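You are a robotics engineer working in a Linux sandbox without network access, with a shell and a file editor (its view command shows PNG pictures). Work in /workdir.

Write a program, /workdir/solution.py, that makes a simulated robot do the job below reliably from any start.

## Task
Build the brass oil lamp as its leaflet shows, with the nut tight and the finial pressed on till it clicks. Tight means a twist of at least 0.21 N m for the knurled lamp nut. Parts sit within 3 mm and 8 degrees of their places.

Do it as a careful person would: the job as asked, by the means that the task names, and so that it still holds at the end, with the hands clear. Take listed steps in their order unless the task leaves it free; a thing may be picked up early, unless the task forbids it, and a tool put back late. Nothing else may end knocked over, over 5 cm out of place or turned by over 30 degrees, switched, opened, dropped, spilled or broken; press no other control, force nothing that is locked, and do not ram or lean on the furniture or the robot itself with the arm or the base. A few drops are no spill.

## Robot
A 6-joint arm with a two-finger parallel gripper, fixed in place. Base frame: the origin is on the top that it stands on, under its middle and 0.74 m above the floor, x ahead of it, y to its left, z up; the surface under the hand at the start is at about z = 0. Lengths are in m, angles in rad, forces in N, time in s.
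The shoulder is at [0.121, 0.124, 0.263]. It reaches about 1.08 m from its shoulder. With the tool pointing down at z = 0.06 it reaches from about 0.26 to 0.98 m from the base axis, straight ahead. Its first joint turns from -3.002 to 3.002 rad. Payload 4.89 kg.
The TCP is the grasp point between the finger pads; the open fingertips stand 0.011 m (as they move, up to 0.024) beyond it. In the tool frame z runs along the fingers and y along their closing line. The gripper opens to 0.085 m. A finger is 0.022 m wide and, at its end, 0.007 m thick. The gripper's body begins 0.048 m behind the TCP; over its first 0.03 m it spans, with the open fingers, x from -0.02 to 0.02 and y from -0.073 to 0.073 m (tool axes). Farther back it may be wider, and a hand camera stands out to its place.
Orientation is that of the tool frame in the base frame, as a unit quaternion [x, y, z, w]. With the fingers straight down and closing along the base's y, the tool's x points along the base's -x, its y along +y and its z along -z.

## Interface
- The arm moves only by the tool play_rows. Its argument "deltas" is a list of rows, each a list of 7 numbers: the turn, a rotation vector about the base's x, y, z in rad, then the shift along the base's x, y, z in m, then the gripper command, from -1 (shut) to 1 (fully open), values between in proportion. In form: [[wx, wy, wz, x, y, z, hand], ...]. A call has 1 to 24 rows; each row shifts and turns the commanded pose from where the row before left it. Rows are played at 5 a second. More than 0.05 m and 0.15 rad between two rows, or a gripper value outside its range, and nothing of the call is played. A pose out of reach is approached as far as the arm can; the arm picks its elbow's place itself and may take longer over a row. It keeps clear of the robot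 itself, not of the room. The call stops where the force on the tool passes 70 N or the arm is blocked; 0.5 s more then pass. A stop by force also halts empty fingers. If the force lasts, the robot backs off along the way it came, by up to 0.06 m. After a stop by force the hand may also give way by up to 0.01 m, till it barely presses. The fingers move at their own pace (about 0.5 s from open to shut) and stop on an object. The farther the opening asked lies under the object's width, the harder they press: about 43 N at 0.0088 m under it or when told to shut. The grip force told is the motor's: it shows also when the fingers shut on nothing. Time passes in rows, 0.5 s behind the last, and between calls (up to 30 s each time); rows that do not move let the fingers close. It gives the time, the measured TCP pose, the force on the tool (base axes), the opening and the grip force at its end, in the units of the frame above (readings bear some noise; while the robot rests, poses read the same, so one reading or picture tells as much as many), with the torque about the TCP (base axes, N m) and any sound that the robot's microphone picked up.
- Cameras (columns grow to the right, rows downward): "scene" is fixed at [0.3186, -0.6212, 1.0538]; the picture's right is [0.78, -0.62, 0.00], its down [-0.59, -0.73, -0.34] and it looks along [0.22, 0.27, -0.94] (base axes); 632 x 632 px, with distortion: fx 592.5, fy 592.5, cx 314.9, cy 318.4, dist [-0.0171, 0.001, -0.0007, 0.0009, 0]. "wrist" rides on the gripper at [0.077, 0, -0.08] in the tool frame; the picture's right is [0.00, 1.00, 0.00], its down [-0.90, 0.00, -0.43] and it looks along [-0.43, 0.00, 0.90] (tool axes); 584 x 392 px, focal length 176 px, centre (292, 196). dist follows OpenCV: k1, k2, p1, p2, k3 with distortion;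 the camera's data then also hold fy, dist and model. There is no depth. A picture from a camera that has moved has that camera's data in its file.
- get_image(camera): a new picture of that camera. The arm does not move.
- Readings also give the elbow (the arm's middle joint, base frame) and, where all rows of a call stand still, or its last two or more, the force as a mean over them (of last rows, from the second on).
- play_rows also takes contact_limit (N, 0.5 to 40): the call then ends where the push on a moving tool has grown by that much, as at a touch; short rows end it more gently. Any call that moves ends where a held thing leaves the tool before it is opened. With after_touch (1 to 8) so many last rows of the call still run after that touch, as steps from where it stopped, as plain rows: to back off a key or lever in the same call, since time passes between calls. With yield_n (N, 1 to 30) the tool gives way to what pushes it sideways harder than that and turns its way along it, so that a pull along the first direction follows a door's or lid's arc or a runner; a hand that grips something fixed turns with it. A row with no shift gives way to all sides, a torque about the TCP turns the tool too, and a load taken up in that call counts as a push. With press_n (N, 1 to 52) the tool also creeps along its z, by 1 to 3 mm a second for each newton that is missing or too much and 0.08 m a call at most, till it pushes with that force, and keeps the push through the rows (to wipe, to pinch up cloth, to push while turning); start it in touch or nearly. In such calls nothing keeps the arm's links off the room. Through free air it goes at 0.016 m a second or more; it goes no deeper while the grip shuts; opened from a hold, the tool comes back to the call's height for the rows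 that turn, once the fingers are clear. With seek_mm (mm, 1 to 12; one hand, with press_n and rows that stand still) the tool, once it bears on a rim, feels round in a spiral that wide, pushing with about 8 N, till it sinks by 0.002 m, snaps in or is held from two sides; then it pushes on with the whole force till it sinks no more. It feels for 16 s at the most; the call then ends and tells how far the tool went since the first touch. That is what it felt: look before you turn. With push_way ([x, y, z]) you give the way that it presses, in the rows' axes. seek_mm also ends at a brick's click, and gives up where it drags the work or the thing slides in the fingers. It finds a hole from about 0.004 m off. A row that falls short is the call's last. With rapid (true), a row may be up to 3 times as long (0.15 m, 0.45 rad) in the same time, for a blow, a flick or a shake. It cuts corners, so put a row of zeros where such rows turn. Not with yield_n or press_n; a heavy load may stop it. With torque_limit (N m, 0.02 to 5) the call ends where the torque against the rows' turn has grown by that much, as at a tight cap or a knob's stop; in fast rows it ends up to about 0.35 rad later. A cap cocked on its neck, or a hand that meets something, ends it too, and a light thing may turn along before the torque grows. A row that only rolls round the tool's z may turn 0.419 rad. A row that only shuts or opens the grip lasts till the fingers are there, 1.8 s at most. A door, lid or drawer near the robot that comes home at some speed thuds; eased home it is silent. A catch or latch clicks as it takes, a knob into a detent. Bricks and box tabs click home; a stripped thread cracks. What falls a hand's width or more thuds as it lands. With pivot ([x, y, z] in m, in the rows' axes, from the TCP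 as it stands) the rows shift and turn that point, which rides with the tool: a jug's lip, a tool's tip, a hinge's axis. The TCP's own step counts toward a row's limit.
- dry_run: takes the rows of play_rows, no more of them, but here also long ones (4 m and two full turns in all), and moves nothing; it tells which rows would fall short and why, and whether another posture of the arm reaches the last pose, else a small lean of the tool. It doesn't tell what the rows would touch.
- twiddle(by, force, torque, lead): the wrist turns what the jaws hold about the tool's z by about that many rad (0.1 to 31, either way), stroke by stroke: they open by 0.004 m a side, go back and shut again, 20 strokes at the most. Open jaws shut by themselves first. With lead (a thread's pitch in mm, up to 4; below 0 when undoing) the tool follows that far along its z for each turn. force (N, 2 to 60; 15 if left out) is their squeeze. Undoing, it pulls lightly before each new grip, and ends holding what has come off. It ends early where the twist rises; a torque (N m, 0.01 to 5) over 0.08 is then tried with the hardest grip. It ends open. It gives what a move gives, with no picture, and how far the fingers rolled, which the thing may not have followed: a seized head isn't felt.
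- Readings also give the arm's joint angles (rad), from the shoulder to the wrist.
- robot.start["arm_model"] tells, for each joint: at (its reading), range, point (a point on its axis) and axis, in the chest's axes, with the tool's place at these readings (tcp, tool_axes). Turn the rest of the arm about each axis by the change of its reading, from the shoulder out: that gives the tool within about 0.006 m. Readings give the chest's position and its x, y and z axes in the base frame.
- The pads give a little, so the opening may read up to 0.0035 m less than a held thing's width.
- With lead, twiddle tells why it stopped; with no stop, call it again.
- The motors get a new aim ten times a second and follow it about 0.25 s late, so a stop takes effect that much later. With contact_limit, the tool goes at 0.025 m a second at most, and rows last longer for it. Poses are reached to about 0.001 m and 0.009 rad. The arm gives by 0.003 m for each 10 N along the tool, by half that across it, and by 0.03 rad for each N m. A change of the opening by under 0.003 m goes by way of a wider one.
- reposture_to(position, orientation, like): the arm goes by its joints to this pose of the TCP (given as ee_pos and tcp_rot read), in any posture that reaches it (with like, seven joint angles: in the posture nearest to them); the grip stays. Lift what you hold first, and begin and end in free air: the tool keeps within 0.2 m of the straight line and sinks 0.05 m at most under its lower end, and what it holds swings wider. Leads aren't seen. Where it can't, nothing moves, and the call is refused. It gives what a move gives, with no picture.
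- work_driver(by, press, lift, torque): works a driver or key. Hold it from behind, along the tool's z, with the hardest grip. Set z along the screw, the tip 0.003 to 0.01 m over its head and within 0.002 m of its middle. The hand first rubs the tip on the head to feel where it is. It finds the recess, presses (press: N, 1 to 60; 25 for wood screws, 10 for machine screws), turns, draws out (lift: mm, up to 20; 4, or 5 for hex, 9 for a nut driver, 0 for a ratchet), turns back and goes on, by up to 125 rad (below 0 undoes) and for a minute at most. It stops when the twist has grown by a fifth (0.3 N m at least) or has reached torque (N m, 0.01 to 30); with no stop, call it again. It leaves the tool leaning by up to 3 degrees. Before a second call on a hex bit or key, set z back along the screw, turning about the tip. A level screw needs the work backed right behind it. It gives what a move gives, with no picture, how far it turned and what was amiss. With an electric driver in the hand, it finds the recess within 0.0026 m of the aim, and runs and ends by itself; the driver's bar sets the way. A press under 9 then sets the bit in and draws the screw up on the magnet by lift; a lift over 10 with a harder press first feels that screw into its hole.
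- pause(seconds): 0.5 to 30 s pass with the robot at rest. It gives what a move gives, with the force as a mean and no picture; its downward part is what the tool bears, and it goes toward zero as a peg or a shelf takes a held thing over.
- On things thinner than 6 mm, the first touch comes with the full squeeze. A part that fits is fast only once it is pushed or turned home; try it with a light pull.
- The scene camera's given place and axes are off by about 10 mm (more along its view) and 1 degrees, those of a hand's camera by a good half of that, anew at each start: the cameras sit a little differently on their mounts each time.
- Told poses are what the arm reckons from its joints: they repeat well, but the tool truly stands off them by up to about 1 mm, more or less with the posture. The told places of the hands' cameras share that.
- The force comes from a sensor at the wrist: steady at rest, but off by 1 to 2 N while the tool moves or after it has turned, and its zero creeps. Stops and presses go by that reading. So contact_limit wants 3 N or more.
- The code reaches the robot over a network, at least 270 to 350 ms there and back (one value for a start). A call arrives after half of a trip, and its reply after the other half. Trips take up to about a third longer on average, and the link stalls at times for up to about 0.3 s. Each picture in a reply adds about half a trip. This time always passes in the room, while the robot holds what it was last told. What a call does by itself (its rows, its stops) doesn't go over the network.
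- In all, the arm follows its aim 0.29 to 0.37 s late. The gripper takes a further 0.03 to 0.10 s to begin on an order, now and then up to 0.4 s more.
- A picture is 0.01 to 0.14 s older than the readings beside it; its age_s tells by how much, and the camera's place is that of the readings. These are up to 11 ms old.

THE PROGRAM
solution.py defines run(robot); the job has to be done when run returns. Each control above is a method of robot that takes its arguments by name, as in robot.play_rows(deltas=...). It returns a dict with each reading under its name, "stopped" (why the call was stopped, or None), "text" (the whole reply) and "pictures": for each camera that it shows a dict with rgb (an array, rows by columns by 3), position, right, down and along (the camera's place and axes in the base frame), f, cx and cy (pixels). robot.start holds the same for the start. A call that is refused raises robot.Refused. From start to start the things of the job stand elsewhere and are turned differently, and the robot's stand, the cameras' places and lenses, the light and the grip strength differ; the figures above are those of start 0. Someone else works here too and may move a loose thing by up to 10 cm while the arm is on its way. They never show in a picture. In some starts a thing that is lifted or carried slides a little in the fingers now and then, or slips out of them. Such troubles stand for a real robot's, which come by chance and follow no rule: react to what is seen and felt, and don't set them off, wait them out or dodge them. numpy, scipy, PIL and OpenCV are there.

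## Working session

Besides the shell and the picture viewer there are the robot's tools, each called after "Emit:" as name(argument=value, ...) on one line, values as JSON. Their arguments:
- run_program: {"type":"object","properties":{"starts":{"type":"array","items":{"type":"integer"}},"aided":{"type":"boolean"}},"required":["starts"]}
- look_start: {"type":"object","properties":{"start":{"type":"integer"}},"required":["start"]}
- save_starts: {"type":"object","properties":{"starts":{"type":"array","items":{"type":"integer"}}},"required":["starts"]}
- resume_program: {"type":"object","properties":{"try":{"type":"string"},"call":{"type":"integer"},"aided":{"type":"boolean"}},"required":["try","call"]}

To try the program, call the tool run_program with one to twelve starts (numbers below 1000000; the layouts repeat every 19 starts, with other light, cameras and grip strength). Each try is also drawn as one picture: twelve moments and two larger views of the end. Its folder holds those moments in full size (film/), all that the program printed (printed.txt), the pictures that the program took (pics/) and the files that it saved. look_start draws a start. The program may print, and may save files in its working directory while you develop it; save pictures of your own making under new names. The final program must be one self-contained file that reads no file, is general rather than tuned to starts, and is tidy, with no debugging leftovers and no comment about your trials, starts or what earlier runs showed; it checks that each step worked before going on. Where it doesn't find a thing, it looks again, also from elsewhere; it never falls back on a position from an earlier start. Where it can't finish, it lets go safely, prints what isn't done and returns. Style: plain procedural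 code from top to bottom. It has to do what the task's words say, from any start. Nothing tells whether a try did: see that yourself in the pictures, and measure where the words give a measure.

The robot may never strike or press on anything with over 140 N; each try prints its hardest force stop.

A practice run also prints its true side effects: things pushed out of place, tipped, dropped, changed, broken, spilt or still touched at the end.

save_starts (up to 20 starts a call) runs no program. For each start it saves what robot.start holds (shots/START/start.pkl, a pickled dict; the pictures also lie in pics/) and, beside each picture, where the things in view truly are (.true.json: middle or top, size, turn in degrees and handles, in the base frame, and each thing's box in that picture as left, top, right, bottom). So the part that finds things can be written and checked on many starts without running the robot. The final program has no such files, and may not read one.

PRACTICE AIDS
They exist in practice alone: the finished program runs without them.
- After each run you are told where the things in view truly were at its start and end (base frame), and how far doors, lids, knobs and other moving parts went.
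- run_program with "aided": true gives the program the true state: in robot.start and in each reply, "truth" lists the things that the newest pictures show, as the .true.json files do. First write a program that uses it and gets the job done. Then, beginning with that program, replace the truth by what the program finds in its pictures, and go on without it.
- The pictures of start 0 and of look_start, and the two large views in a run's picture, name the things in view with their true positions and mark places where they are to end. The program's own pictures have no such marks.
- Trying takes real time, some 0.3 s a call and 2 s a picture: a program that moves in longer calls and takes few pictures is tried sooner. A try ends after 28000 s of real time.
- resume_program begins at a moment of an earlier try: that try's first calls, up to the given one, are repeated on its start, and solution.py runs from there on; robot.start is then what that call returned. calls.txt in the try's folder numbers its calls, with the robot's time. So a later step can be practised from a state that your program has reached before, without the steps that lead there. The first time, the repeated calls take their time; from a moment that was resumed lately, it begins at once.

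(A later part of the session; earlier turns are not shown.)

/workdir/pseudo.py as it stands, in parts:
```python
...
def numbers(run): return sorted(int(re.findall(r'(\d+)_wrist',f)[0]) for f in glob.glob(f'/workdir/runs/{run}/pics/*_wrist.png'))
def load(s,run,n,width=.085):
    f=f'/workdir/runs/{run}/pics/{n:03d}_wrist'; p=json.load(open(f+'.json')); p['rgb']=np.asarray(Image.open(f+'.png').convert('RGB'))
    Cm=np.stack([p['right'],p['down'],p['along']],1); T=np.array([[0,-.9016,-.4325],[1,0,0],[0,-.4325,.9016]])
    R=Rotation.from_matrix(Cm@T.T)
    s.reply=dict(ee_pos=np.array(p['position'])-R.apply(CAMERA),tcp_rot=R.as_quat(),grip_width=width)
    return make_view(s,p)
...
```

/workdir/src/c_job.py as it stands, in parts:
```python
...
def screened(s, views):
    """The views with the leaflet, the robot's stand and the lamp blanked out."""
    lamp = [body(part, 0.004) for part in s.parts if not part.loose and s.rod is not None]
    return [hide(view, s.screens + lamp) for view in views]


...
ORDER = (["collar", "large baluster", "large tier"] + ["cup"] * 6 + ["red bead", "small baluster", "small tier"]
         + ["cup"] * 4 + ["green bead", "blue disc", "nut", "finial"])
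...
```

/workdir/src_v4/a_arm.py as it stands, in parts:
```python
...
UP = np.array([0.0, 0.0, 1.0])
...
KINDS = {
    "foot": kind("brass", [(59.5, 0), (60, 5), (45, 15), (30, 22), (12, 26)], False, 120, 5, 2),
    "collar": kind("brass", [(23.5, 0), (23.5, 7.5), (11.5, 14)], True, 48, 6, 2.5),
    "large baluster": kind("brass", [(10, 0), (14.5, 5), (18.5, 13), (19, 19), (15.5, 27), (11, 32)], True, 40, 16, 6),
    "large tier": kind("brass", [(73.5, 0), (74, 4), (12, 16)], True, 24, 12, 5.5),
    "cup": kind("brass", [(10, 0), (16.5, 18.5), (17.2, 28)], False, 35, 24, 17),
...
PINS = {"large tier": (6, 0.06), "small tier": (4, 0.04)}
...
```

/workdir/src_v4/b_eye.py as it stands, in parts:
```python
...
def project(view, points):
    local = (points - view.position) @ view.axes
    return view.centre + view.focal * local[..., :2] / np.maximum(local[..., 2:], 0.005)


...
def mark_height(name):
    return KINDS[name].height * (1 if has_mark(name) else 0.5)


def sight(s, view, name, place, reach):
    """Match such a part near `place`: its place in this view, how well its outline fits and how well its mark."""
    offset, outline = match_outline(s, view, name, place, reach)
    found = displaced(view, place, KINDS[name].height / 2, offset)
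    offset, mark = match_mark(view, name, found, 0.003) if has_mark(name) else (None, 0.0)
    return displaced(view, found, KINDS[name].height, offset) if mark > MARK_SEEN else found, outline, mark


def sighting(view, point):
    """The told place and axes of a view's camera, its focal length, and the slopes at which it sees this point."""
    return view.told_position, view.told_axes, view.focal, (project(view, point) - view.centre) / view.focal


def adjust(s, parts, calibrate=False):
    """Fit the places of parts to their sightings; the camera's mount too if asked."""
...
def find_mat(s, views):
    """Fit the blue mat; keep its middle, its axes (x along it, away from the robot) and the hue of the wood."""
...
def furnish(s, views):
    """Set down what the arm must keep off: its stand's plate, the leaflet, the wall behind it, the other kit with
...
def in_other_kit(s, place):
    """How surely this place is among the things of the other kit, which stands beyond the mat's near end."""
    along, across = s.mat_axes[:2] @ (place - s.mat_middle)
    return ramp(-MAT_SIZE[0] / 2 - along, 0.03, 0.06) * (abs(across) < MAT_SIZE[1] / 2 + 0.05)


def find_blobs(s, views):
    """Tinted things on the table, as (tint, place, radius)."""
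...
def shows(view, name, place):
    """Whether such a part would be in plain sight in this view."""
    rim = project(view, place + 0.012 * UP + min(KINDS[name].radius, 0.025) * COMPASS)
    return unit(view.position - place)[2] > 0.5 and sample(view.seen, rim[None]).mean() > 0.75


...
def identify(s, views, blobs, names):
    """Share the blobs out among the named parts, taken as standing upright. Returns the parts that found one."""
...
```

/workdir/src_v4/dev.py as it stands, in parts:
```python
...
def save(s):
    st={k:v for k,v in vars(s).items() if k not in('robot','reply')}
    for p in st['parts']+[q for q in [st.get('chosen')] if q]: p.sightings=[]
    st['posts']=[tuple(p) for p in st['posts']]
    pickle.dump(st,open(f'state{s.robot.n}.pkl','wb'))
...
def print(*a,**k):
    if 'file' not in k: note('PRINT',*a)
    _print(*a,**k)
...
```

```bash
cd /workdir; sed -n 1,390p src/b_eye.py
```

```text
# ---------------------------------------------------------------- pictures

LIKE_ENOUGH, UNMISTAKABLE, POSE_SEEN, ROD_SEEN, CUP_SEEN = 0.42, 0.6, 0.45, 0.38, 0.4
COMPASS = bearing(np.linspace(0, 2 * np.pi, 48, endpoint=False))


def ramp(values, low, high):
    return np.clip((values - low) / (high - low), 0, 1)


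def project(view, points):
    local = (points - view.position) @ view.axes
    return view.centre + view.focal * local[..., :2] / np.maximum(local[..., 2:], 0.005)


def displaced(view, place, height, offset):
    """The place, on the same level, at which a mark `height` above it shows `offset` pixels away."""
    ray = view.axes @ np.r_[(project(view, place + height * UP) + offset - view.centre) / view.focal, 1]
    return view.position + ray * (place[2] + height - view.position[2]) / ray[2] - height * UP


def sample(image, pixels):
    grid = pixels.reshape(-1, pixels.shape[-2], 2).astype(np.float32)
    values = [cv2.remap(image, grid[first:first + 30000], None, cv2.INTER_LINEAR)
              for first in range(0, len(grid), 30000)]
    return np.concatenate(values).reshape(pixels.shape[:-1] + image.shape[2:])


def correct(view, mount):
    """Put the camera where it truly sits: `mount` is its shift and turn from the told place, in its own axes."""
    view.position = view.told_position + view.told_axes @ mount[:3]
    view.axes = view.told_axes @ Rotation.from_rotvec(mount[3:]).as_matrix()


def hide(view, bodies):
    """Mark as unseen the pixels that the hand or one of these convex bodies covers."""
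    view.seen = np.ones(view.logs.shape[:2], np.float32)
    for points in view.hand + bodies:
        ahead = points[(points - view.position) @ view.axes[:, 2] > 0.02]
        if len(ahead) > 2:
            cv2.fillConvexPoly(view.seen, cv2.convexHull(project(view, ahead).round().astype(np.int32)), 0)
    return view


def make_view(s, picture):
    position, tool = tool_pose(s)
    y, z = s.reply["grip_width"] / 2, fingertip(s.reply["grip_width"])
    spare = 0.0 if s.calibrated else 0.008
    pad, knuckle = ((-0.012, y, -0.048), (0.012, y + 0.009, z)), ((-0.02, y, -0.06), (0.02, y + 0.032, z - 0.036))
    finger = [block(np.subtract(low, spare), np.add(high, spare), 1) for low, high in (pad, knuckle)]
    hand = finger + [piece * [1, -1, 1] for piece in finger] + [block((-0.02, -0.073, -0.07), (0.02, 0.073, -0.04), 1)]
    axes = Rotation.from_matrix(np.stack([picture["right"], picture["down"], picture["along"]], 1)).as_matrix()
    logs = np.log(cv2.GaussianBlur(picture["rgb"].astype(np.float32), (0, 0), 0.5) + 8)
    view = SimpleNamespace(logs=logs, told_position=np.array(picture["position"]), told_axes=axes,
                           focal=picture["f"], centre=np.array([picture["cx"], picture["cy"]]) - 0.5,
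                           hand=[position + piece @ tool.T for piece in hand], masks={})
    correct(view, s.mount)
    return hide(view, [])


def take_view(s):
    return make_view(s, s.robot.get_image(camera="wrist")["pictures"]["wrist"])


def colours(view):
    return np.exp(view.logs) - 8


def mask(s, view, tint):
    """How surely each pixel has this tint. Hues are reckoned from the table's wood; glare counts as brass."""
    if tint not in view.masks:
        warm, yellow = (-np.diff(view.logs, axis=2) - s.wood).transpose(2, 0, 1)
        if tint == "brass":
            glare = ramp(colours(view)[..., 1], 215, 245)
            share = np.maximum(ramp(yellow - warm, 0.08, 0.36) * ramp(warm, -0.6, -0.4), glare)
        elif tint == "red":
            share = ramp(warm - yellow, 0.25, 0.65)
        elif tint == "green":
            share = ramp(yellow - warm, 0.3, 0.8) * ramp(-warm, 0.4, 0.7)
        else:
            share = ramp(-warm - yellow, 0.65, 1.1)
        view.masks[tint] = share.astype(np.float32)
    return view.masks[tint]


def slide(view, image, pixels, normals, weights, reach, cap):
    """Slide a closed curve over an image to where it answers best; return that shift and the answer.

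    The answer is a weighted sum of the image just inside, on and just outside the curve."""
    seen = sample(view.seen, pixels[None])[0] > 0.99
    if seen.mean() < 0.4:
        return np.zeros(2), 0.0
    probes = pixels[seen] + np.array([-1.2, 0, 1.2])[:, None, None] * normals[seen]
    best = np.zeros(2)
    for span, step in ((min(reach, 25), 0.8), (0.8, 0.2), (0.15, 0.05)):
        shifts = best + block((-span, -span, 0), (span, span, 0), step)[:, :2]
        samples = sample(image, shifts[:, None, None] + probes)
        answers = np.clip(np.einsum("j,ijk->ik", weights, samples), -cap, cap).mean(1)
        best = shifts[answers.argmax()]
    return best, float(answers.max()) / cap


def outward(pixels):
    """The normals of a closed curve."""
    tangents = np.roll(pixels, 1, 0) - np.roll(pixels, -1, 0)
    normals = unit(tangents[:, ::-1] * [1, -1] + 1e-9)
    return normals * np.sign((normals * (pixels - pixels.mean(0))).sum())


def pixels_per_metre(view, point):
    return view.focal / max((point - view.position) @ view.axes[:, 2], 0.005)


def match_outline(s, view, name, place, reach):
    """How many pixels from `place` the outline of such a part fits, and how well (0 to 1)."""
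    shape = KINDS[name]
    pixels = project(view, place + np.vstack([radius * COMPASS + height * UP for radius, height in shape.outline]))
    normals = COMPASS[:, :2]
    pixels = pixels[(pixels @ normals.T).argmax(0)] + 0.4 * normals
    return slide(view, mask(s, view, shape.tint), pixels, normals, [1, 0, -1], reach * pixels_per_metre(view, place), 1)


def match_mark(view, name, place, reach):
    """How many pixels from `place` the part's mark, its dark hole or a cup's bright rim, fits, and how well."""
    shape = KINDS[name]
    top = place + shape.height * UP
    radius, weights, cap = (HOLE_RADIUS, [-1, 0, 1], 1.5) if shape.hole else (RIM_RADIUS, [-0.5, 1, -0.5], 0.2)
    pixels = project(view, top + radius * COMPASS)
    light = view.logs.max(2) if shape.hole else np.ascontiguousarray(view.logs[..., 1])
    return slide(view, light, pixels, outward(pixels), weights, reach * pixels_per_metre(view, top), cap)


def edges(view):
    """The edges in a view as vectors at twice their angle, so that it doesn't matter which side is the brighter."""
    across, down = (cv2.Sobel(view.logs, cv2.CV_32F, *order, scale=1 / 8) for order in ((1, 0), (0, 1)))
    field = ((across + 1j * down) ** 2).sum(2)
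    field = field / (abs(field) + 0.01) * cv2.erode(view.seen, np.ones((3, 3)))
    return np.dstack([field.real, field.imag]).astype(np.float32)


def unmoved(pattern, view, reach=14):
    """Whether a pattern of edges shows in this view where it did before."""
    pattern = pattern[reach:-reach, reach:-reach]
    likeness = cv2.matchTemplate(edges(view), pattern, cv2.TM_CCORR) / (pattern ** 2).sum()
    return likeness[reach - 1:reach + 2, reach - 1:reach + 2].max() > max(0.92 * likeness.max(), 0.15)


def has_mark(name):
    return KINDS[name].hole or name == "cup"


def mark_height(name):
    return KINDS[name].height * (1 if has_mark(name) else 0.5)


def sight(s, view, name, place, reach):
    """Match such a part near `place`: its place in this view, how well its outline fits and how well its mark."""
    offset, outline = match_outline(s, view, name, place, reach)
    found = displaced(view, place, KINDS[name].height / 2, offset)
    offset, mark = match_mark(view, name, found, 0.003) if has_mark(name) else (None, 0.0)
    return displaced(view, found, KINDS[name].height, offset) if mark > MARK_SEEN else found, outline, mark


def sighting(view, point):
    """The told place and axes of a view's camera, its focal length, and the slopes at which it sees this point."""
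    return view.told_position, view.told_axes, view.focal, (project(view, point) - view.centre) / view.focal


def adjust(s, parts, calibrate=False):
    """Fit the places of parts to their sightings; the camera's mount too if asked."""
    index = np.array([number for number, part in enumerate(parts) for _ in part.sightings])
    positions, axes, focals, rays = map(np.array, zip(*(seen for part in parts for seen in part.sightings)))
    marks = np.array([mark_height(part.kind) for part in parts])[index, None] * UP
    noise = np.array([0.15 if KINDS[part.kind].hole else 0.4 for part in parts])[index, None] / focals[:, None]
    start = np.array([part.place for part in parts])

    def misfit(values):
        mount, places = s.mount + values[:6] * calibrate, start + values[6:].reshape(-1, 3)
        local = np.einsum("ni,nij->nj", places[index] + marks - positions, axes) - mount[:3]
        local = local @ Rotation.from_rotvec(mount[3:]).as_matrix()
        return np.r_[((local[:, :2] / local[:, 2:] - rays) / noise).ravel(), values[:6] / 0.02,
                     ((places - start) / [0.1, 0.1, 0.0006]).ravel()]

    values = least_squares(misfit, np.zeros(6 + start.size), loss="soft_l1", x_scale=0.001, max_nfev=60).x
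    s.mount = s.mount + values[:6] * calibrate
    for part, change in zip(parts, values[6:].reshape(-1, 3)):
        part.place = part.place + change * [1, 1, 0]


# ---------------------------------------------------------------- the room

MAT_SIZE = np.array([0.732, 0.294])
LEAFLET_WIDTH, LEAFLET_LENGTH, LEAFLET_LEAN = 0.424, 0.3, np.radians(30)
STAND = ((-0.12, -0.225, 0.07), (0.165, 0.135, 0.105))


def mosaic(views, images, points):
    """The images at these points, blended in favour of steep views, and whether any view sees each point."""
    total, weights = 0, 0
    for view, image in zip(views, images):
        pixels, steepness = project(view, points), unit(view.position - points)[..., 2]
        weight = (sample(view.seen, pixels) > 0.99) * (steepness > 0.45) * steepness ** 6
        total, weights = total + weight * sample(image, pixels), weights + weight
    return (total / np.maximum(weights, 1e-6)).astype(np.float32), weights > 0


def find_mat(s, views):
    """Fit the blue mat; keep its middle, its axes (x along it, away from the robot) and the hue of the wood."""
    cell = 0.008
    points = block((-1.3, -1.3, 0), (1.3, 1.3, 0), cell)
    points = points.reshape(int(np.sqrt(len(points))), -1, 3)
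    plain = [(abs(view.logs @ np.float32([-1, 2, -1])) < 0.25).astype(np.float32) for view in views]
    seen, covered = mosaic(views, plain, points)
    blue = mosaic(views, [share * np.clip(view.logs[..., 2] - view.logs[..., 0], -0.6, 0.3)
                          for view, share in zip(views, plain)], points)[0]
    near = points[len(points) // 2 - 55:len(points) // 2 + 56, len(points) // 2 - 55:len(points) // 2 + 56]
    near = near - near[55, 55]
    best = (0.0, None, None)
    for angle in np.radians(np.arange(0, 180, 1.5)):
        axes = np.array([bearing(angle), bearing(angle + np.pi / 2)])
        outside = (abs(near @ axes.T) - MAT_SIZE / 2).max(2)
        means, shares = [], []
        for band in ((outside < 0) & (outside > -0.05), (outside > 0) & (outside < 0.024)):
            kernel = (band / band.sum()).astype(np.float32)
            shares.append(cv2.filter2D(seen, -1, kernel, borderType=cv2.BORDER_CONSTANT))
            means.append(cv2.filter2D(blue, -1, kernel, borderType=cv2.BORDER_CONSTANT) / np.maximum(shares[-1], 1e-3))
        contrast = (means[0] - means[1]) * (np.minimum(*shares) > 0.4)
        if contrast.max() > best[0]:
            best = (contrast.max(), points.reshape(-1, 3)[contrast.argmax()], axes[0])
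    contrast, middle, along = best
    if contrast < 0.2:
        return False
    along = along * np.sign(along @ (middle - SHOULDER))
    s.mat_middle, s.mat_axes = middle, np.array([along, np.cross(UP, along), UP])
    outside = (abs((points - middle) @ s.mat_axes[:2].T) - MAT_SIZE / 2).max(2)
    border = points[(outside > 0.01) & (outside < 0.08) & covered][:, None]
    hues = ([view.logs[..., k] - view.logs[..., k + 1] for view in views] for k in (0, 1))
    s.wood = np.array([np.median(mosaic(views, images, border)[0]) for images in hues])
    return True


def find_leaflet(s, views):
    """Fit the leaflet that leans beside the mat; turn the mat's y axis toward it. Returns its foot and its axes."""
    edge = block((-LEAFLET_WIDTH / 2, 0, 0), (LEAFLET_WIDTH / 2, 0, 0), 0.04)
    flank = block((LEAFLET_WIDTH / 2, 0, 0.02), (LEAFLET_WIDTH / 2, 0, 0.14), 0.03)
    inner = np.vstack([edge + 0.007 * UP, flank - [0.006, 0, 0], flank * [-1, 1, 1] + [0.006, 0, 0]])
    outer = np.vstack([edge - 0.009 * UP, flank + [0.008, 0, 0], flank * [-1, 1, 1] - [0.008, 0, 0]])
    best = (-np.inf, None, None, None)
    for side in (1, -1):
        origins = s.mat_middle + block((-0.16, 0.13, 0), (0.16, 0.25, 0), 0.007) * [1, side, 1] @ s.mat_axes
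        for turn in np.radians(np.arange(-9, 9.1, 1.5)):
            along, back, _ = Rotation.from_rotvec(turn * UP).apply(s.mat_axes * [[1], [side], [1]])
            up = np.sin(LEAFLET_LEAN) * back + np.cos(LEAFLET_LEAN) * UP
            axes = np.array([along, np.cos(LEAFLET_LEAN) * back - np.sin(LEAFLET_LEAN) * UP, up])
            contrast = 0
            for view in views:
                paper, beside = (project(view, origins[:, None] + points @ axes) for points in (inner, outer))
                step = (sample(view.logs, paper) - sample(view.logs, beside)).min(2)
                seen = sample(view.seen, paper) * sample(view.seen, beside)
                contrast = contrast + (np.clip(step, -0.3, 0.7) * seen).sum(1)
            if contrast.max() > best[0]:
                best = (contrast.max(), origins[contrast.argmax()], axes, side)
    s.mat_axes[1] *= best[3]
    return best[1:3]


def furnish(s, views):
    """Set down what the arm must keep off: its stand's plate, the leaflet, the wall behind it, the other kit with
    its leaflet beyond the mat's near end, and whatever stands in front of the table."""
    origin, axes = find_leaflet(s, [hide(view, []) for view in views])
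    half, depth = LEAFLET_WIDTH / 2 + 0.004, LEAFLET_LENGTH * np.sin(LEAFLET_LEAN) + 0.03
    leaning = solid(axes, origin, (-half, -0.012, -1), (half, 1, 1))
    level = np.array([axes[0], unit(axes[1] * [1, 1, 0]), UP])
    behind = solid(level, origin, (-half, -0.02, -1), (half, depth, LEAFLET_LENGTH * np.cos(LEAFLET_LEAN) + 0.012))
    end, edge = MAT_SIZE / 2
    s.solids = [solid(np.eye(3), np.zeros(3), np.subtract(STAND[0], 0.012), np.add(STAND[1], 0.012)),
                (np.vstack([leaning[0][4], behind[0]]), np.r_[leaning[1][4], behind[1]]),
                solid(s.mat_axes, s.mat_middle, (-2, edge + 0.22, -1), (2, 2, 2)),
                solid(s.mat_axes, s.mat_middle, (0, -2, -1), (2, -edge - 0.345, 2)),
                solid(s.mat_axes, s.mat_middle, (-2, -edge - 0.03, -1), (-end - 0.1, 2, 0.06)),
                solid(s.mat_axes, s.mat_middle, (-2, edge + 0.02, -1), (-end - 0.05, 2, 0.28))]
    s.screens = [origin + block((-half - 0.008, 0, -0.008), (half + 0.008, 0, LEAFLET_LENGTH + 0.01), 0.02) @ axes,
                 block(*STAND, 0.03)]


# ---------------------------------------------------------------- finding the parts

def in_other_kit(s, place):
    """How surely this place is among the things of the other kit, which stands beyond the mat's near end."""
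    along, across = s.mat_axes[:2] @ (place - s.mat_middle)
    return ramp(-MAT_SIZE[0] / 2 - along, 0.03, 0.06) * (abs(across) < MAT_SIZE[1] / 2 + 0.05)


def find_blobs(s, views):
    """Tinted things on the table, as (tint, place, radius)."""
    cell = 0.002
    xs, ys = np.arange(-0.56, 0.72, cell), np.arange(-0.43, 0.36, cell)
    points = s.mat_middle + xs[None, :, None] * s.mat_axes[0] + ys[:, None, None] * s.mat_axes[1]
    blobs = []
    for tint in ("brass", "red", "green", "blue"):
        share = mosaic(views, [mask(s, view, tint) for view in views], points + 0.012 * UP)[0]
        filled = (cv2.GaussianBlur(share, (0, 0), 1) > 0.45).astype(np.uint8)
        filled = cv2.morphologyEx(filled, cv2.MORPH_CLOSE, cv2.getStructuringElement(cv2.MORPH_ELLIPSE, (7, 7)))
        outlines = cv2.findContours(filled, cv2.RETR_EXTERNAL, cv2.CHAIN_APPROX_NONE)[0]
        depth = cv2.distanceTransform(cv2.drawContours(filled, outlines, -1, 1, -1), cv2.DIST_L2, 5)
        depth = cv2.GaussianBlur(depth, (0, 0), 0.7)
        while depth.max() * cell > 0.006:
            row, column = np.unravel_index(depth.argmax(), depth.shape)
            blobs.append((tint, points[row, column], depth[row, column] * cell + 0.001))
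            cv2.circle(depth, (int(column), int(row)), int(depth[row, column] * 1.15 + 6), 0, -1)
    return blobs


def shows(view, name, place):
    """Whether such a part would be in plain sight in this view."""
    rim = project(view, place + 0.012 * UP + min(KINDS[name].radius, 0.025) * COMPASS)
    return unit(view.position - place)[2] > 0.5 and sample(view.seen, rim[None]).mean() > 0.75


def examine(s, views, name, place, reach):
    """Try such a part near `place`: how well it explains the views, its best place, and its clear sightings."""
    views = [view for view in views if shows(view, name, place)]
    views = sorted(views, key=lambda view: np.linalg.norm(view.position - place))[:7]
    if not views:
        return 0.0, place, []
    found, outlines, marks = map(np.array, zip(*(sight(s, view, name, place, reach) for view in views)))
    scales = np.array([pixels_per_metre(view, place) for view in views])
    scores = outlines + (0.6 * np.minimum(marks, 0.5) if has_mark(name) else 0.15)
    misses = np.linalg.norm(found[:, None] - found, axis=2) * scales
    agreement = np.exp(-0.5 * (misses / (1.5 if s.calibrated else 6)) ** 2) * scores * scales ** 2
    best = agreement[agreement.sum(1).argmax()]
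    clear = (outlines > 0.25) & ((marks > MARK_SEEN) | (not has_mark(name))) & (best > 0.1 * scores * scales ** 2)
    sightings = [sighting(view, point + mark_height(name) * UP)
                 for view, point, good in zip(views, found, clear) if good]
    return best.sum() / (scales ** 2).sum(), np.average(found, 0, np.maximum(best, 1e-9)), sightings


def identify(s, views, blobs, names):
    """Share the blobs out among the named parts, taken as standing upright. Returns the parts that found one."""
    trials = {}
    for index, (tint, place, radius) in enumerate(blobs):
        for name in set(names):
            if KINDS[name].tint == tint and abs(radius - KINDS[name].radius) < 0.008 + 0.1 * radius:
                score, found, sightings = examine(s, views, name, place, 0.005 if s.calibrated else 0.012)
                score *= 1 - in_other_kit(s, place)
                trials[name, index] = SimpleNamespace(kind=name, place=found, axis=UP, loose=name != "foot",
                                                      sightings=sightings, blob=blobs[index], score=score)
    scores = np.array([[trials[name, index].score if (name, index) in trials else 0 for index in range(len(blobs))]
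                       + [LIKE_ENOUGH] * len(names) for name in names])
    chosen = linear_sum_assignment(scores, maximize=True)[1]
    return [trials[pair] for pair in zip(names, chosen) if pair in trials]


def resting_rings(name, axis):
    """The rings of such a part's outline as it rests at the origin with its axis this way."""
    shape = KINDS[name]
    across = unit(np.cross(axis, [0.36, 0.8, 0.48]))
    circle = COMPASS[:, :1] * across + COMPASS[:, 1:2] * np.cross(axis, across)
    rings = np.array([radius * circle + (height - shape.height / 2) * axis for radius, height in shape.outline])
    return rings - rings[..., 2].min() * UP


def pose_answers(s, view, name, axis, places):
    """For each place: how well a part with this axis fits there, by its outline and the rings on the end that shows."""
    shape, place = KINDS[name], places.mean(0)
    rings = place + resting_rings(name, axis)
    middle = rings.mean((0, 1))
    shifts = (project(view, places - place + middle) - project(view, middle))[:, None]

    def edge_answers(pixels, normals):
        doubled = np.c_[normals[:, 0] ** 2 - normals[:, 1] ** 2, 2 * normals[:, 0] * normals[:, 1]]
        return (sample(view.edges, shifts + pixels) * doubled).sum(2).mean(1)

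    pixels, normals = project(view, rings.reshape(-1, 3)), COMPASS[:, :2]
    pixels = pixels[(pixels @ normals.T).argmax(0)] + 0.4 * normals
    inside, outside = (sample(mask(s, view, shape.tint), shifts + pixels + step * normals) for step in (-1.2, 1.2))
    answers = ((inside - outside) * sample(view.seen, pixels[None])).mean(1) + 0.5 * edge_answers(pixels, normals)
    for ring, facing, holed in ((rings[0], -axis, name != "cup"), (rings[-1], axis, shape.hole)):
        centre = ring.mean(0)
        if unit(view.position - centre) @ facing > 0.3 and np.linalg.norm(ring[0] - centre) > HOLE_RADIUS:
            for circle in [ring] + holed * [centre + HOLE_RADIUS * unit(ring - centre)]:
                pixels = project(view, circle)
                answers += 0.4 * (edge_answers(pixels, outward(pixels)) - 0.2)
    return answers


def match_pose(s, views, name, place):
    """Such a part as it best fits these views near `place`: standing, upside down or on its side."""
```

```bash
cd /workdir; cat off.py; cat > t26.py <<'EOF'
exec(open('/workdir/pseudo.py').read())
run='042_start143'
s=SimpleNamespace(random=np.random.default_rng(0),roll=0,mount=np.zeros(6),calibrated=False,untouched=True,needed=list(ORDER),parts=[],posts=[],solids=[],screens=[],rod=None,drags=0,chosen=None,held=None,load=None)
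N=numbers(run)[1:]
print(N[:40])
for k in (1,3,5):
    V=[load(s,run,n) for n in N[:k]]
    if find_mat(s,V): break
print(k,s.mat_middle,s.mat_axes,s.wood)
furnish(s,V); V=[load(s,run,n) for n in N[k:k+7]]
names=[n for n in s.needed if n in PINS or KINDS[n].tint!='brass']
W=screened(s,V); B=find_blobs(s,W)
for b in B: print(b[0],b[1].round(3),round(b[2],4),in_other_kit(s,b[1]))
for p in identify(s,W,B,names): print(p.kind,p.place.round(4),p.score,len(p.sightings))
im=[np.asarray(Image.open(f'/workdir/runs/{run}/pics/{n:03d}_wrist.png').convert('RGB')) for n in N[:9]]
Image.fromarray(np.vstack([np.hstack(im[i:i+3]) for i in (0,3,6)])).save('v/a.png')
EOF
python t26.py
```

```text
import pickle,time,os,sys
exec(open('/workdir/src/a_arm.py').read()+open('/workdir/src/b_eye.py').read()+open('/workdir/src/c_job.py').read())
np.set_printoptions(precision=1,suppress=True,linewidth=170)
def state(run,n):
    s=SimpleNamespace(**pickle.load(open(f'/workdir/runs/{run}/state{n}.pkl','rb'))); s.roll=0; s.posts=[Post(*p) for p in s.posts]; return s
[4, 10, 13, 17, 20, 22, 25, 27, 33, 35, 40, 43, 45, 48, 50, 56, 58, 62, 65, 67, 69, 72, 76, 78, 81, 83, 85, 90, 93, 96, 100, 102, 105, 107, 112, 114, 118, 120, 122, 125]
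1 [ 0.6 -0.2  0. ] [[ 0.7 -0.7 -0. ]
 [ 0.7  0.7 -0. ]
 [ 0.   0.   1. ]] [0.1 0.2]
brass [ 0.3 -0.1  0. ] 0.0703 0.0
brass [ 0.6 -0.3  0. ] 0.0604 0.0
brass [0.6 0.1 0. ] 0.049 0.0
brass [0.3 0.1 0. ] 0.0242 1.0
brass [0.2 0.  0. ] 0.0225 1.0
brass [ 1.  -0.3  0. ] 0.0196 0.0
brass [0.2 0.1 0. ] 0.0195 1.0
brass [ 0.5 -0.4  0. ] 0.0186 0.0
brass [ 0.8 -0.5  0. ] 0.0185 0.0
brass [ 0.9 -0.5  0. ] 0.0184 0.0
brass [ 0.4 -0.4  0. ] 0.018 0.0
brass [ 0.8 -0.2  0. ] 0.0178 0.0
brass [ 0.6 -0.6  0. ] 0.0176 0.0
brass [ 0.7 -0.4  0. ] 0.0172 0.0
brass [ 0.6 -0.4  0. ] 0.0172 0.0
brass [ 0.5 -0.2  0. ] 0.0172 0.0
brass [ 0.9 -0.3  0. ] 0.0171 0.0
brass [ 0.7 -0.5  0. ] 0.0162 0.0
brass [0.4 0.3 0. ] 0.0145 0.0
brass [ 0.5 -0.3  0. ] 0.0143 0.0
brass [0.7 0.1 0. ] 0.0128 0.0
brass [0.4 0.2 0. ] 0.0126 1.0
brass [ 0.8 -0.3  0. ] 0.0113 0.0
brass [ 0.9 -0.4  0. ] 0.0109 0.0
brass [0.7 0.1 0. ] 0.0105 0.0
brass [0.7 0.1 0. ] 0.0082 0.0
brass [ 0.8 -0.3  0. ] 0.008 0.0
brass [ 0.8 -0.3  0. ] 0.0075 0.0
brass [0.3 0.1 0. ] 0.0073 1.0
red [ 0.6 -0.1  0. ] 0.0158 0.0
red [0.3 0.1 0. ] 0.0091 1.0
red [0.4 0.2 0. ] 0.008 0.06666666666666396
red [0.4 0.1 0. ] 0.0079 1.0
green [0.3 0.1 0. ] 0.0184 1.0
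green [ 0.7 -0.2  0. ] 0.0136 0.0
green [0.4 0.2 0. ] 0.0085 1.0
blue [ 0.5 -0.1  0. ] 0.0166 0.0
blue [0.3 0.3 0. ] 0.0097 1.0
red bead [ 0.6 -0.1  0. ] 0.4431482931834997 1
small tier [0.6 0.1 0. ] 0.4990262112604695 1
green bead [ 0.7 -0.2  0. ] 0.5664149722278189 1
```

View /workdir/v/a.png

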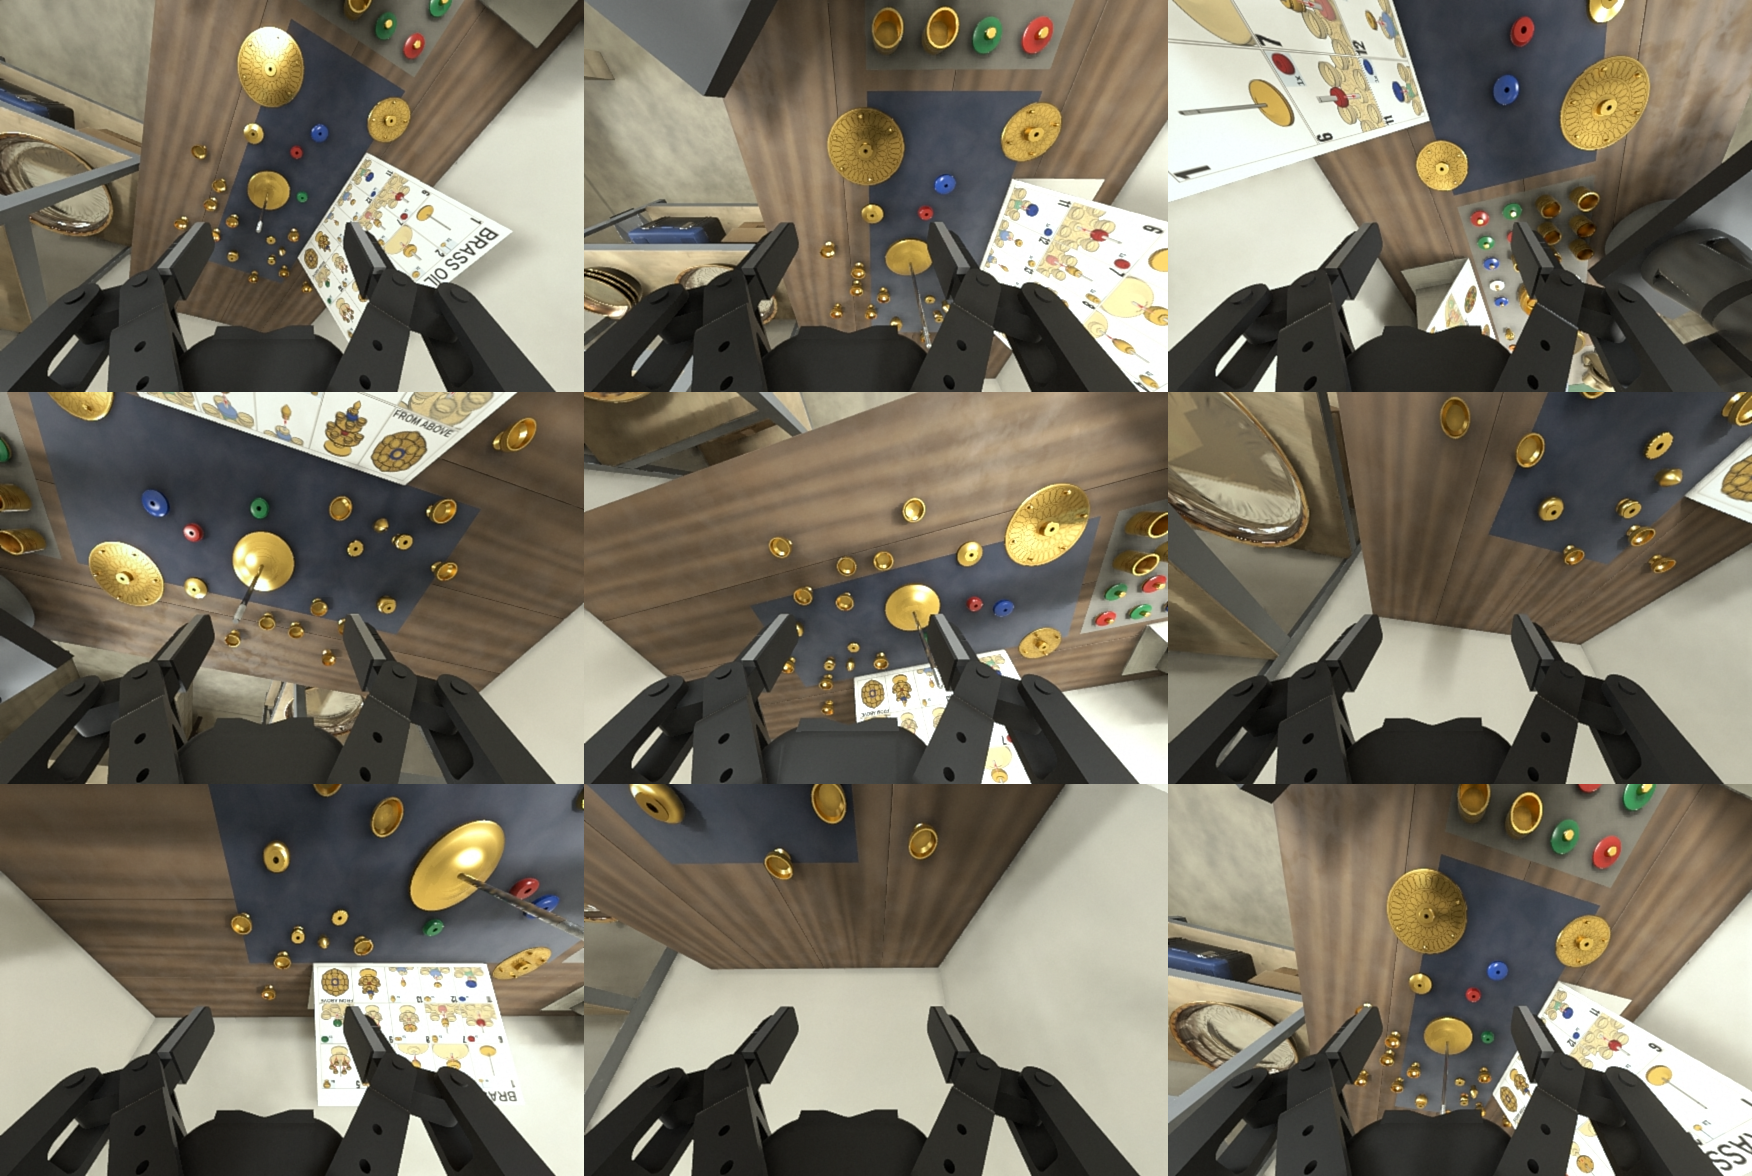

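```bash
cd /workdir; cat >> t26.py <<'EOF'
np.set_printoptions(precision=1,suppress=True,linewidth=200)
T={'large tier':(.347,-.14,0),'small tier':(.544,.099,0),'red bead':(.537,-.145,0),'foot':(.617,-.26,0),'collar':(.456,-.233,0),'large baluster':(.799,-.472,0)}
parts=[]
for name,p in T.items():
    p=np.array(p); sg=[]
    for i,v in enumerate(W):
        if shows(v,name,p):
            f,o,m=sight(s,v,name,p,.03); print(name,i,(f-p)*1000,round(o,2),round(m,2),project(v,f)-project(v,p))
            if m>.2 and o>.25: sg.append(sighting(v,f+mark_height(name)*UP))
    if sg: parts.append(SimpleNamespace(kind=name,place=p,sightings=sg))
adjust(s,parts,True); print(s.mount[:3]*1000,np.degrees(s.mount[3:]))
for p in parts: print(p.kind,(p.place-T[p.kind])*1000)
EOF
python t26.py | tail -42
```

```text
brass [0.7 0.1 0. ] 0.0105 0.0
brass [0.7 0.1 0. ] 0.0082 0.0
brass [ 0.8 -0.3  0. ] 0.008 0.0
brass [ 0.8 -0.3  0. ] 0.0075 0.0
brass [0.3 0.1 0. ] 0.0073 1.0
red [ 0.6 -0.1  0. ] 0.0158 0.0
red [0.3 0.1 0. ] 0.0091 1.0
red [0.4 0.2 0. ] 0.008 0.06666666666666396
red [0.4 0.1 0. ] 0.0079 1.0
green [0.3 0.1 0. ] 0.0184 1.0
green [ 0.7 -0.2  0. ] 0.0136 0.0
green [0.4 0.2 0. ] 0.0085 1.0
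blue [ 0.5 -0.1  0. ] 0.0166 0.0
blue [0.3 0.3 0. ] 0.0097 1.0
red bead [ 0.6 -0.1  0. ] 0.4431482931834997 1
small tier [0.6 0.1 0. ] 0.4990262112604695 1
green bead [ 0.7 -0.2  0. ] 0.5664149722278189 1
large tier 0 [-12.5  -1.1   0. ] 0.72 0.64 [-5.  -4.1]
large tier 1 [15.2 -2.8  0. ] 0.72 0.75 [-4.5 -6.2]
large tier 2 [-1.9 11.9  0. ] 0.55 0.55 [-5.2 -4. ]
large tier 3 [ -1.7 -15.7   0. ] 0.71 0.64 [-4.6 -5.1]
small tier 0 [-13.9  -2.    0. ] 0.77 0.72 [-4.3 -4.7]
small tier 1 [14.5 -3.9  0. ] 0.68 0.7 [-5.3 -5. ]
red bead 1 [15.4 -3.8  0. ] 0.58 0.62 [-6.3 -9.2]
red bead 2 [-1.7 12.3  0. ] 0.56 0.72 [-5.1 -5.3]
red bead 5 [  6.5 -19.2   0. ] 0.58 0.45 [-5.6 -5.6]
foot 0 [-12.9  -0.1   0. ] 0.86 0.0 [-3.2 -2.6]
foot 2 [-3.1  9.3  0. ] 0.49 0.0 [-3.7 -3. ]
foot 3 [ -2.  -15.1   0. ] 0.74 0.0 [-4.8 -3.4]
foot 5 [ -0.2 -17.3   0. ] 0.48 0.0 [-2.4 -8.7]
collar 0 [-13.1  -1.1   0. ] 0.84 0.53 [-4.4 -3.2]
collar 2 [-1.2 11.5  0. ] 0.79 0.55 [-4.  -3.8]
collar 3 [ -2.1 -15.9   0. ] 0.83 0.61 [-5.2 -4.7]
large baluster 4 [-12.7  -6.2   0. ] 0.85 0.73 [-5.  -4.5]
large baluster 5 [  2.3 -14.1   0. ] 0.87 0.74 [-7.7 -6.5]
large baluster 6 [-9.3  0.5  0. ] 0.52 0.77 [-11.4  -7.9]
[8.9 4.2 2. ] [-0.8  0.2  0.1]
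large tier [ 0.9 -0.4  0. ]
small tier [ 1.1 -0.6  0. ]
red bead [ 2.1 -0.5  0. ]
collar [ 1.3 -1.6  0. ]
large baluster [ 1.5 -0.9  0. ]
```

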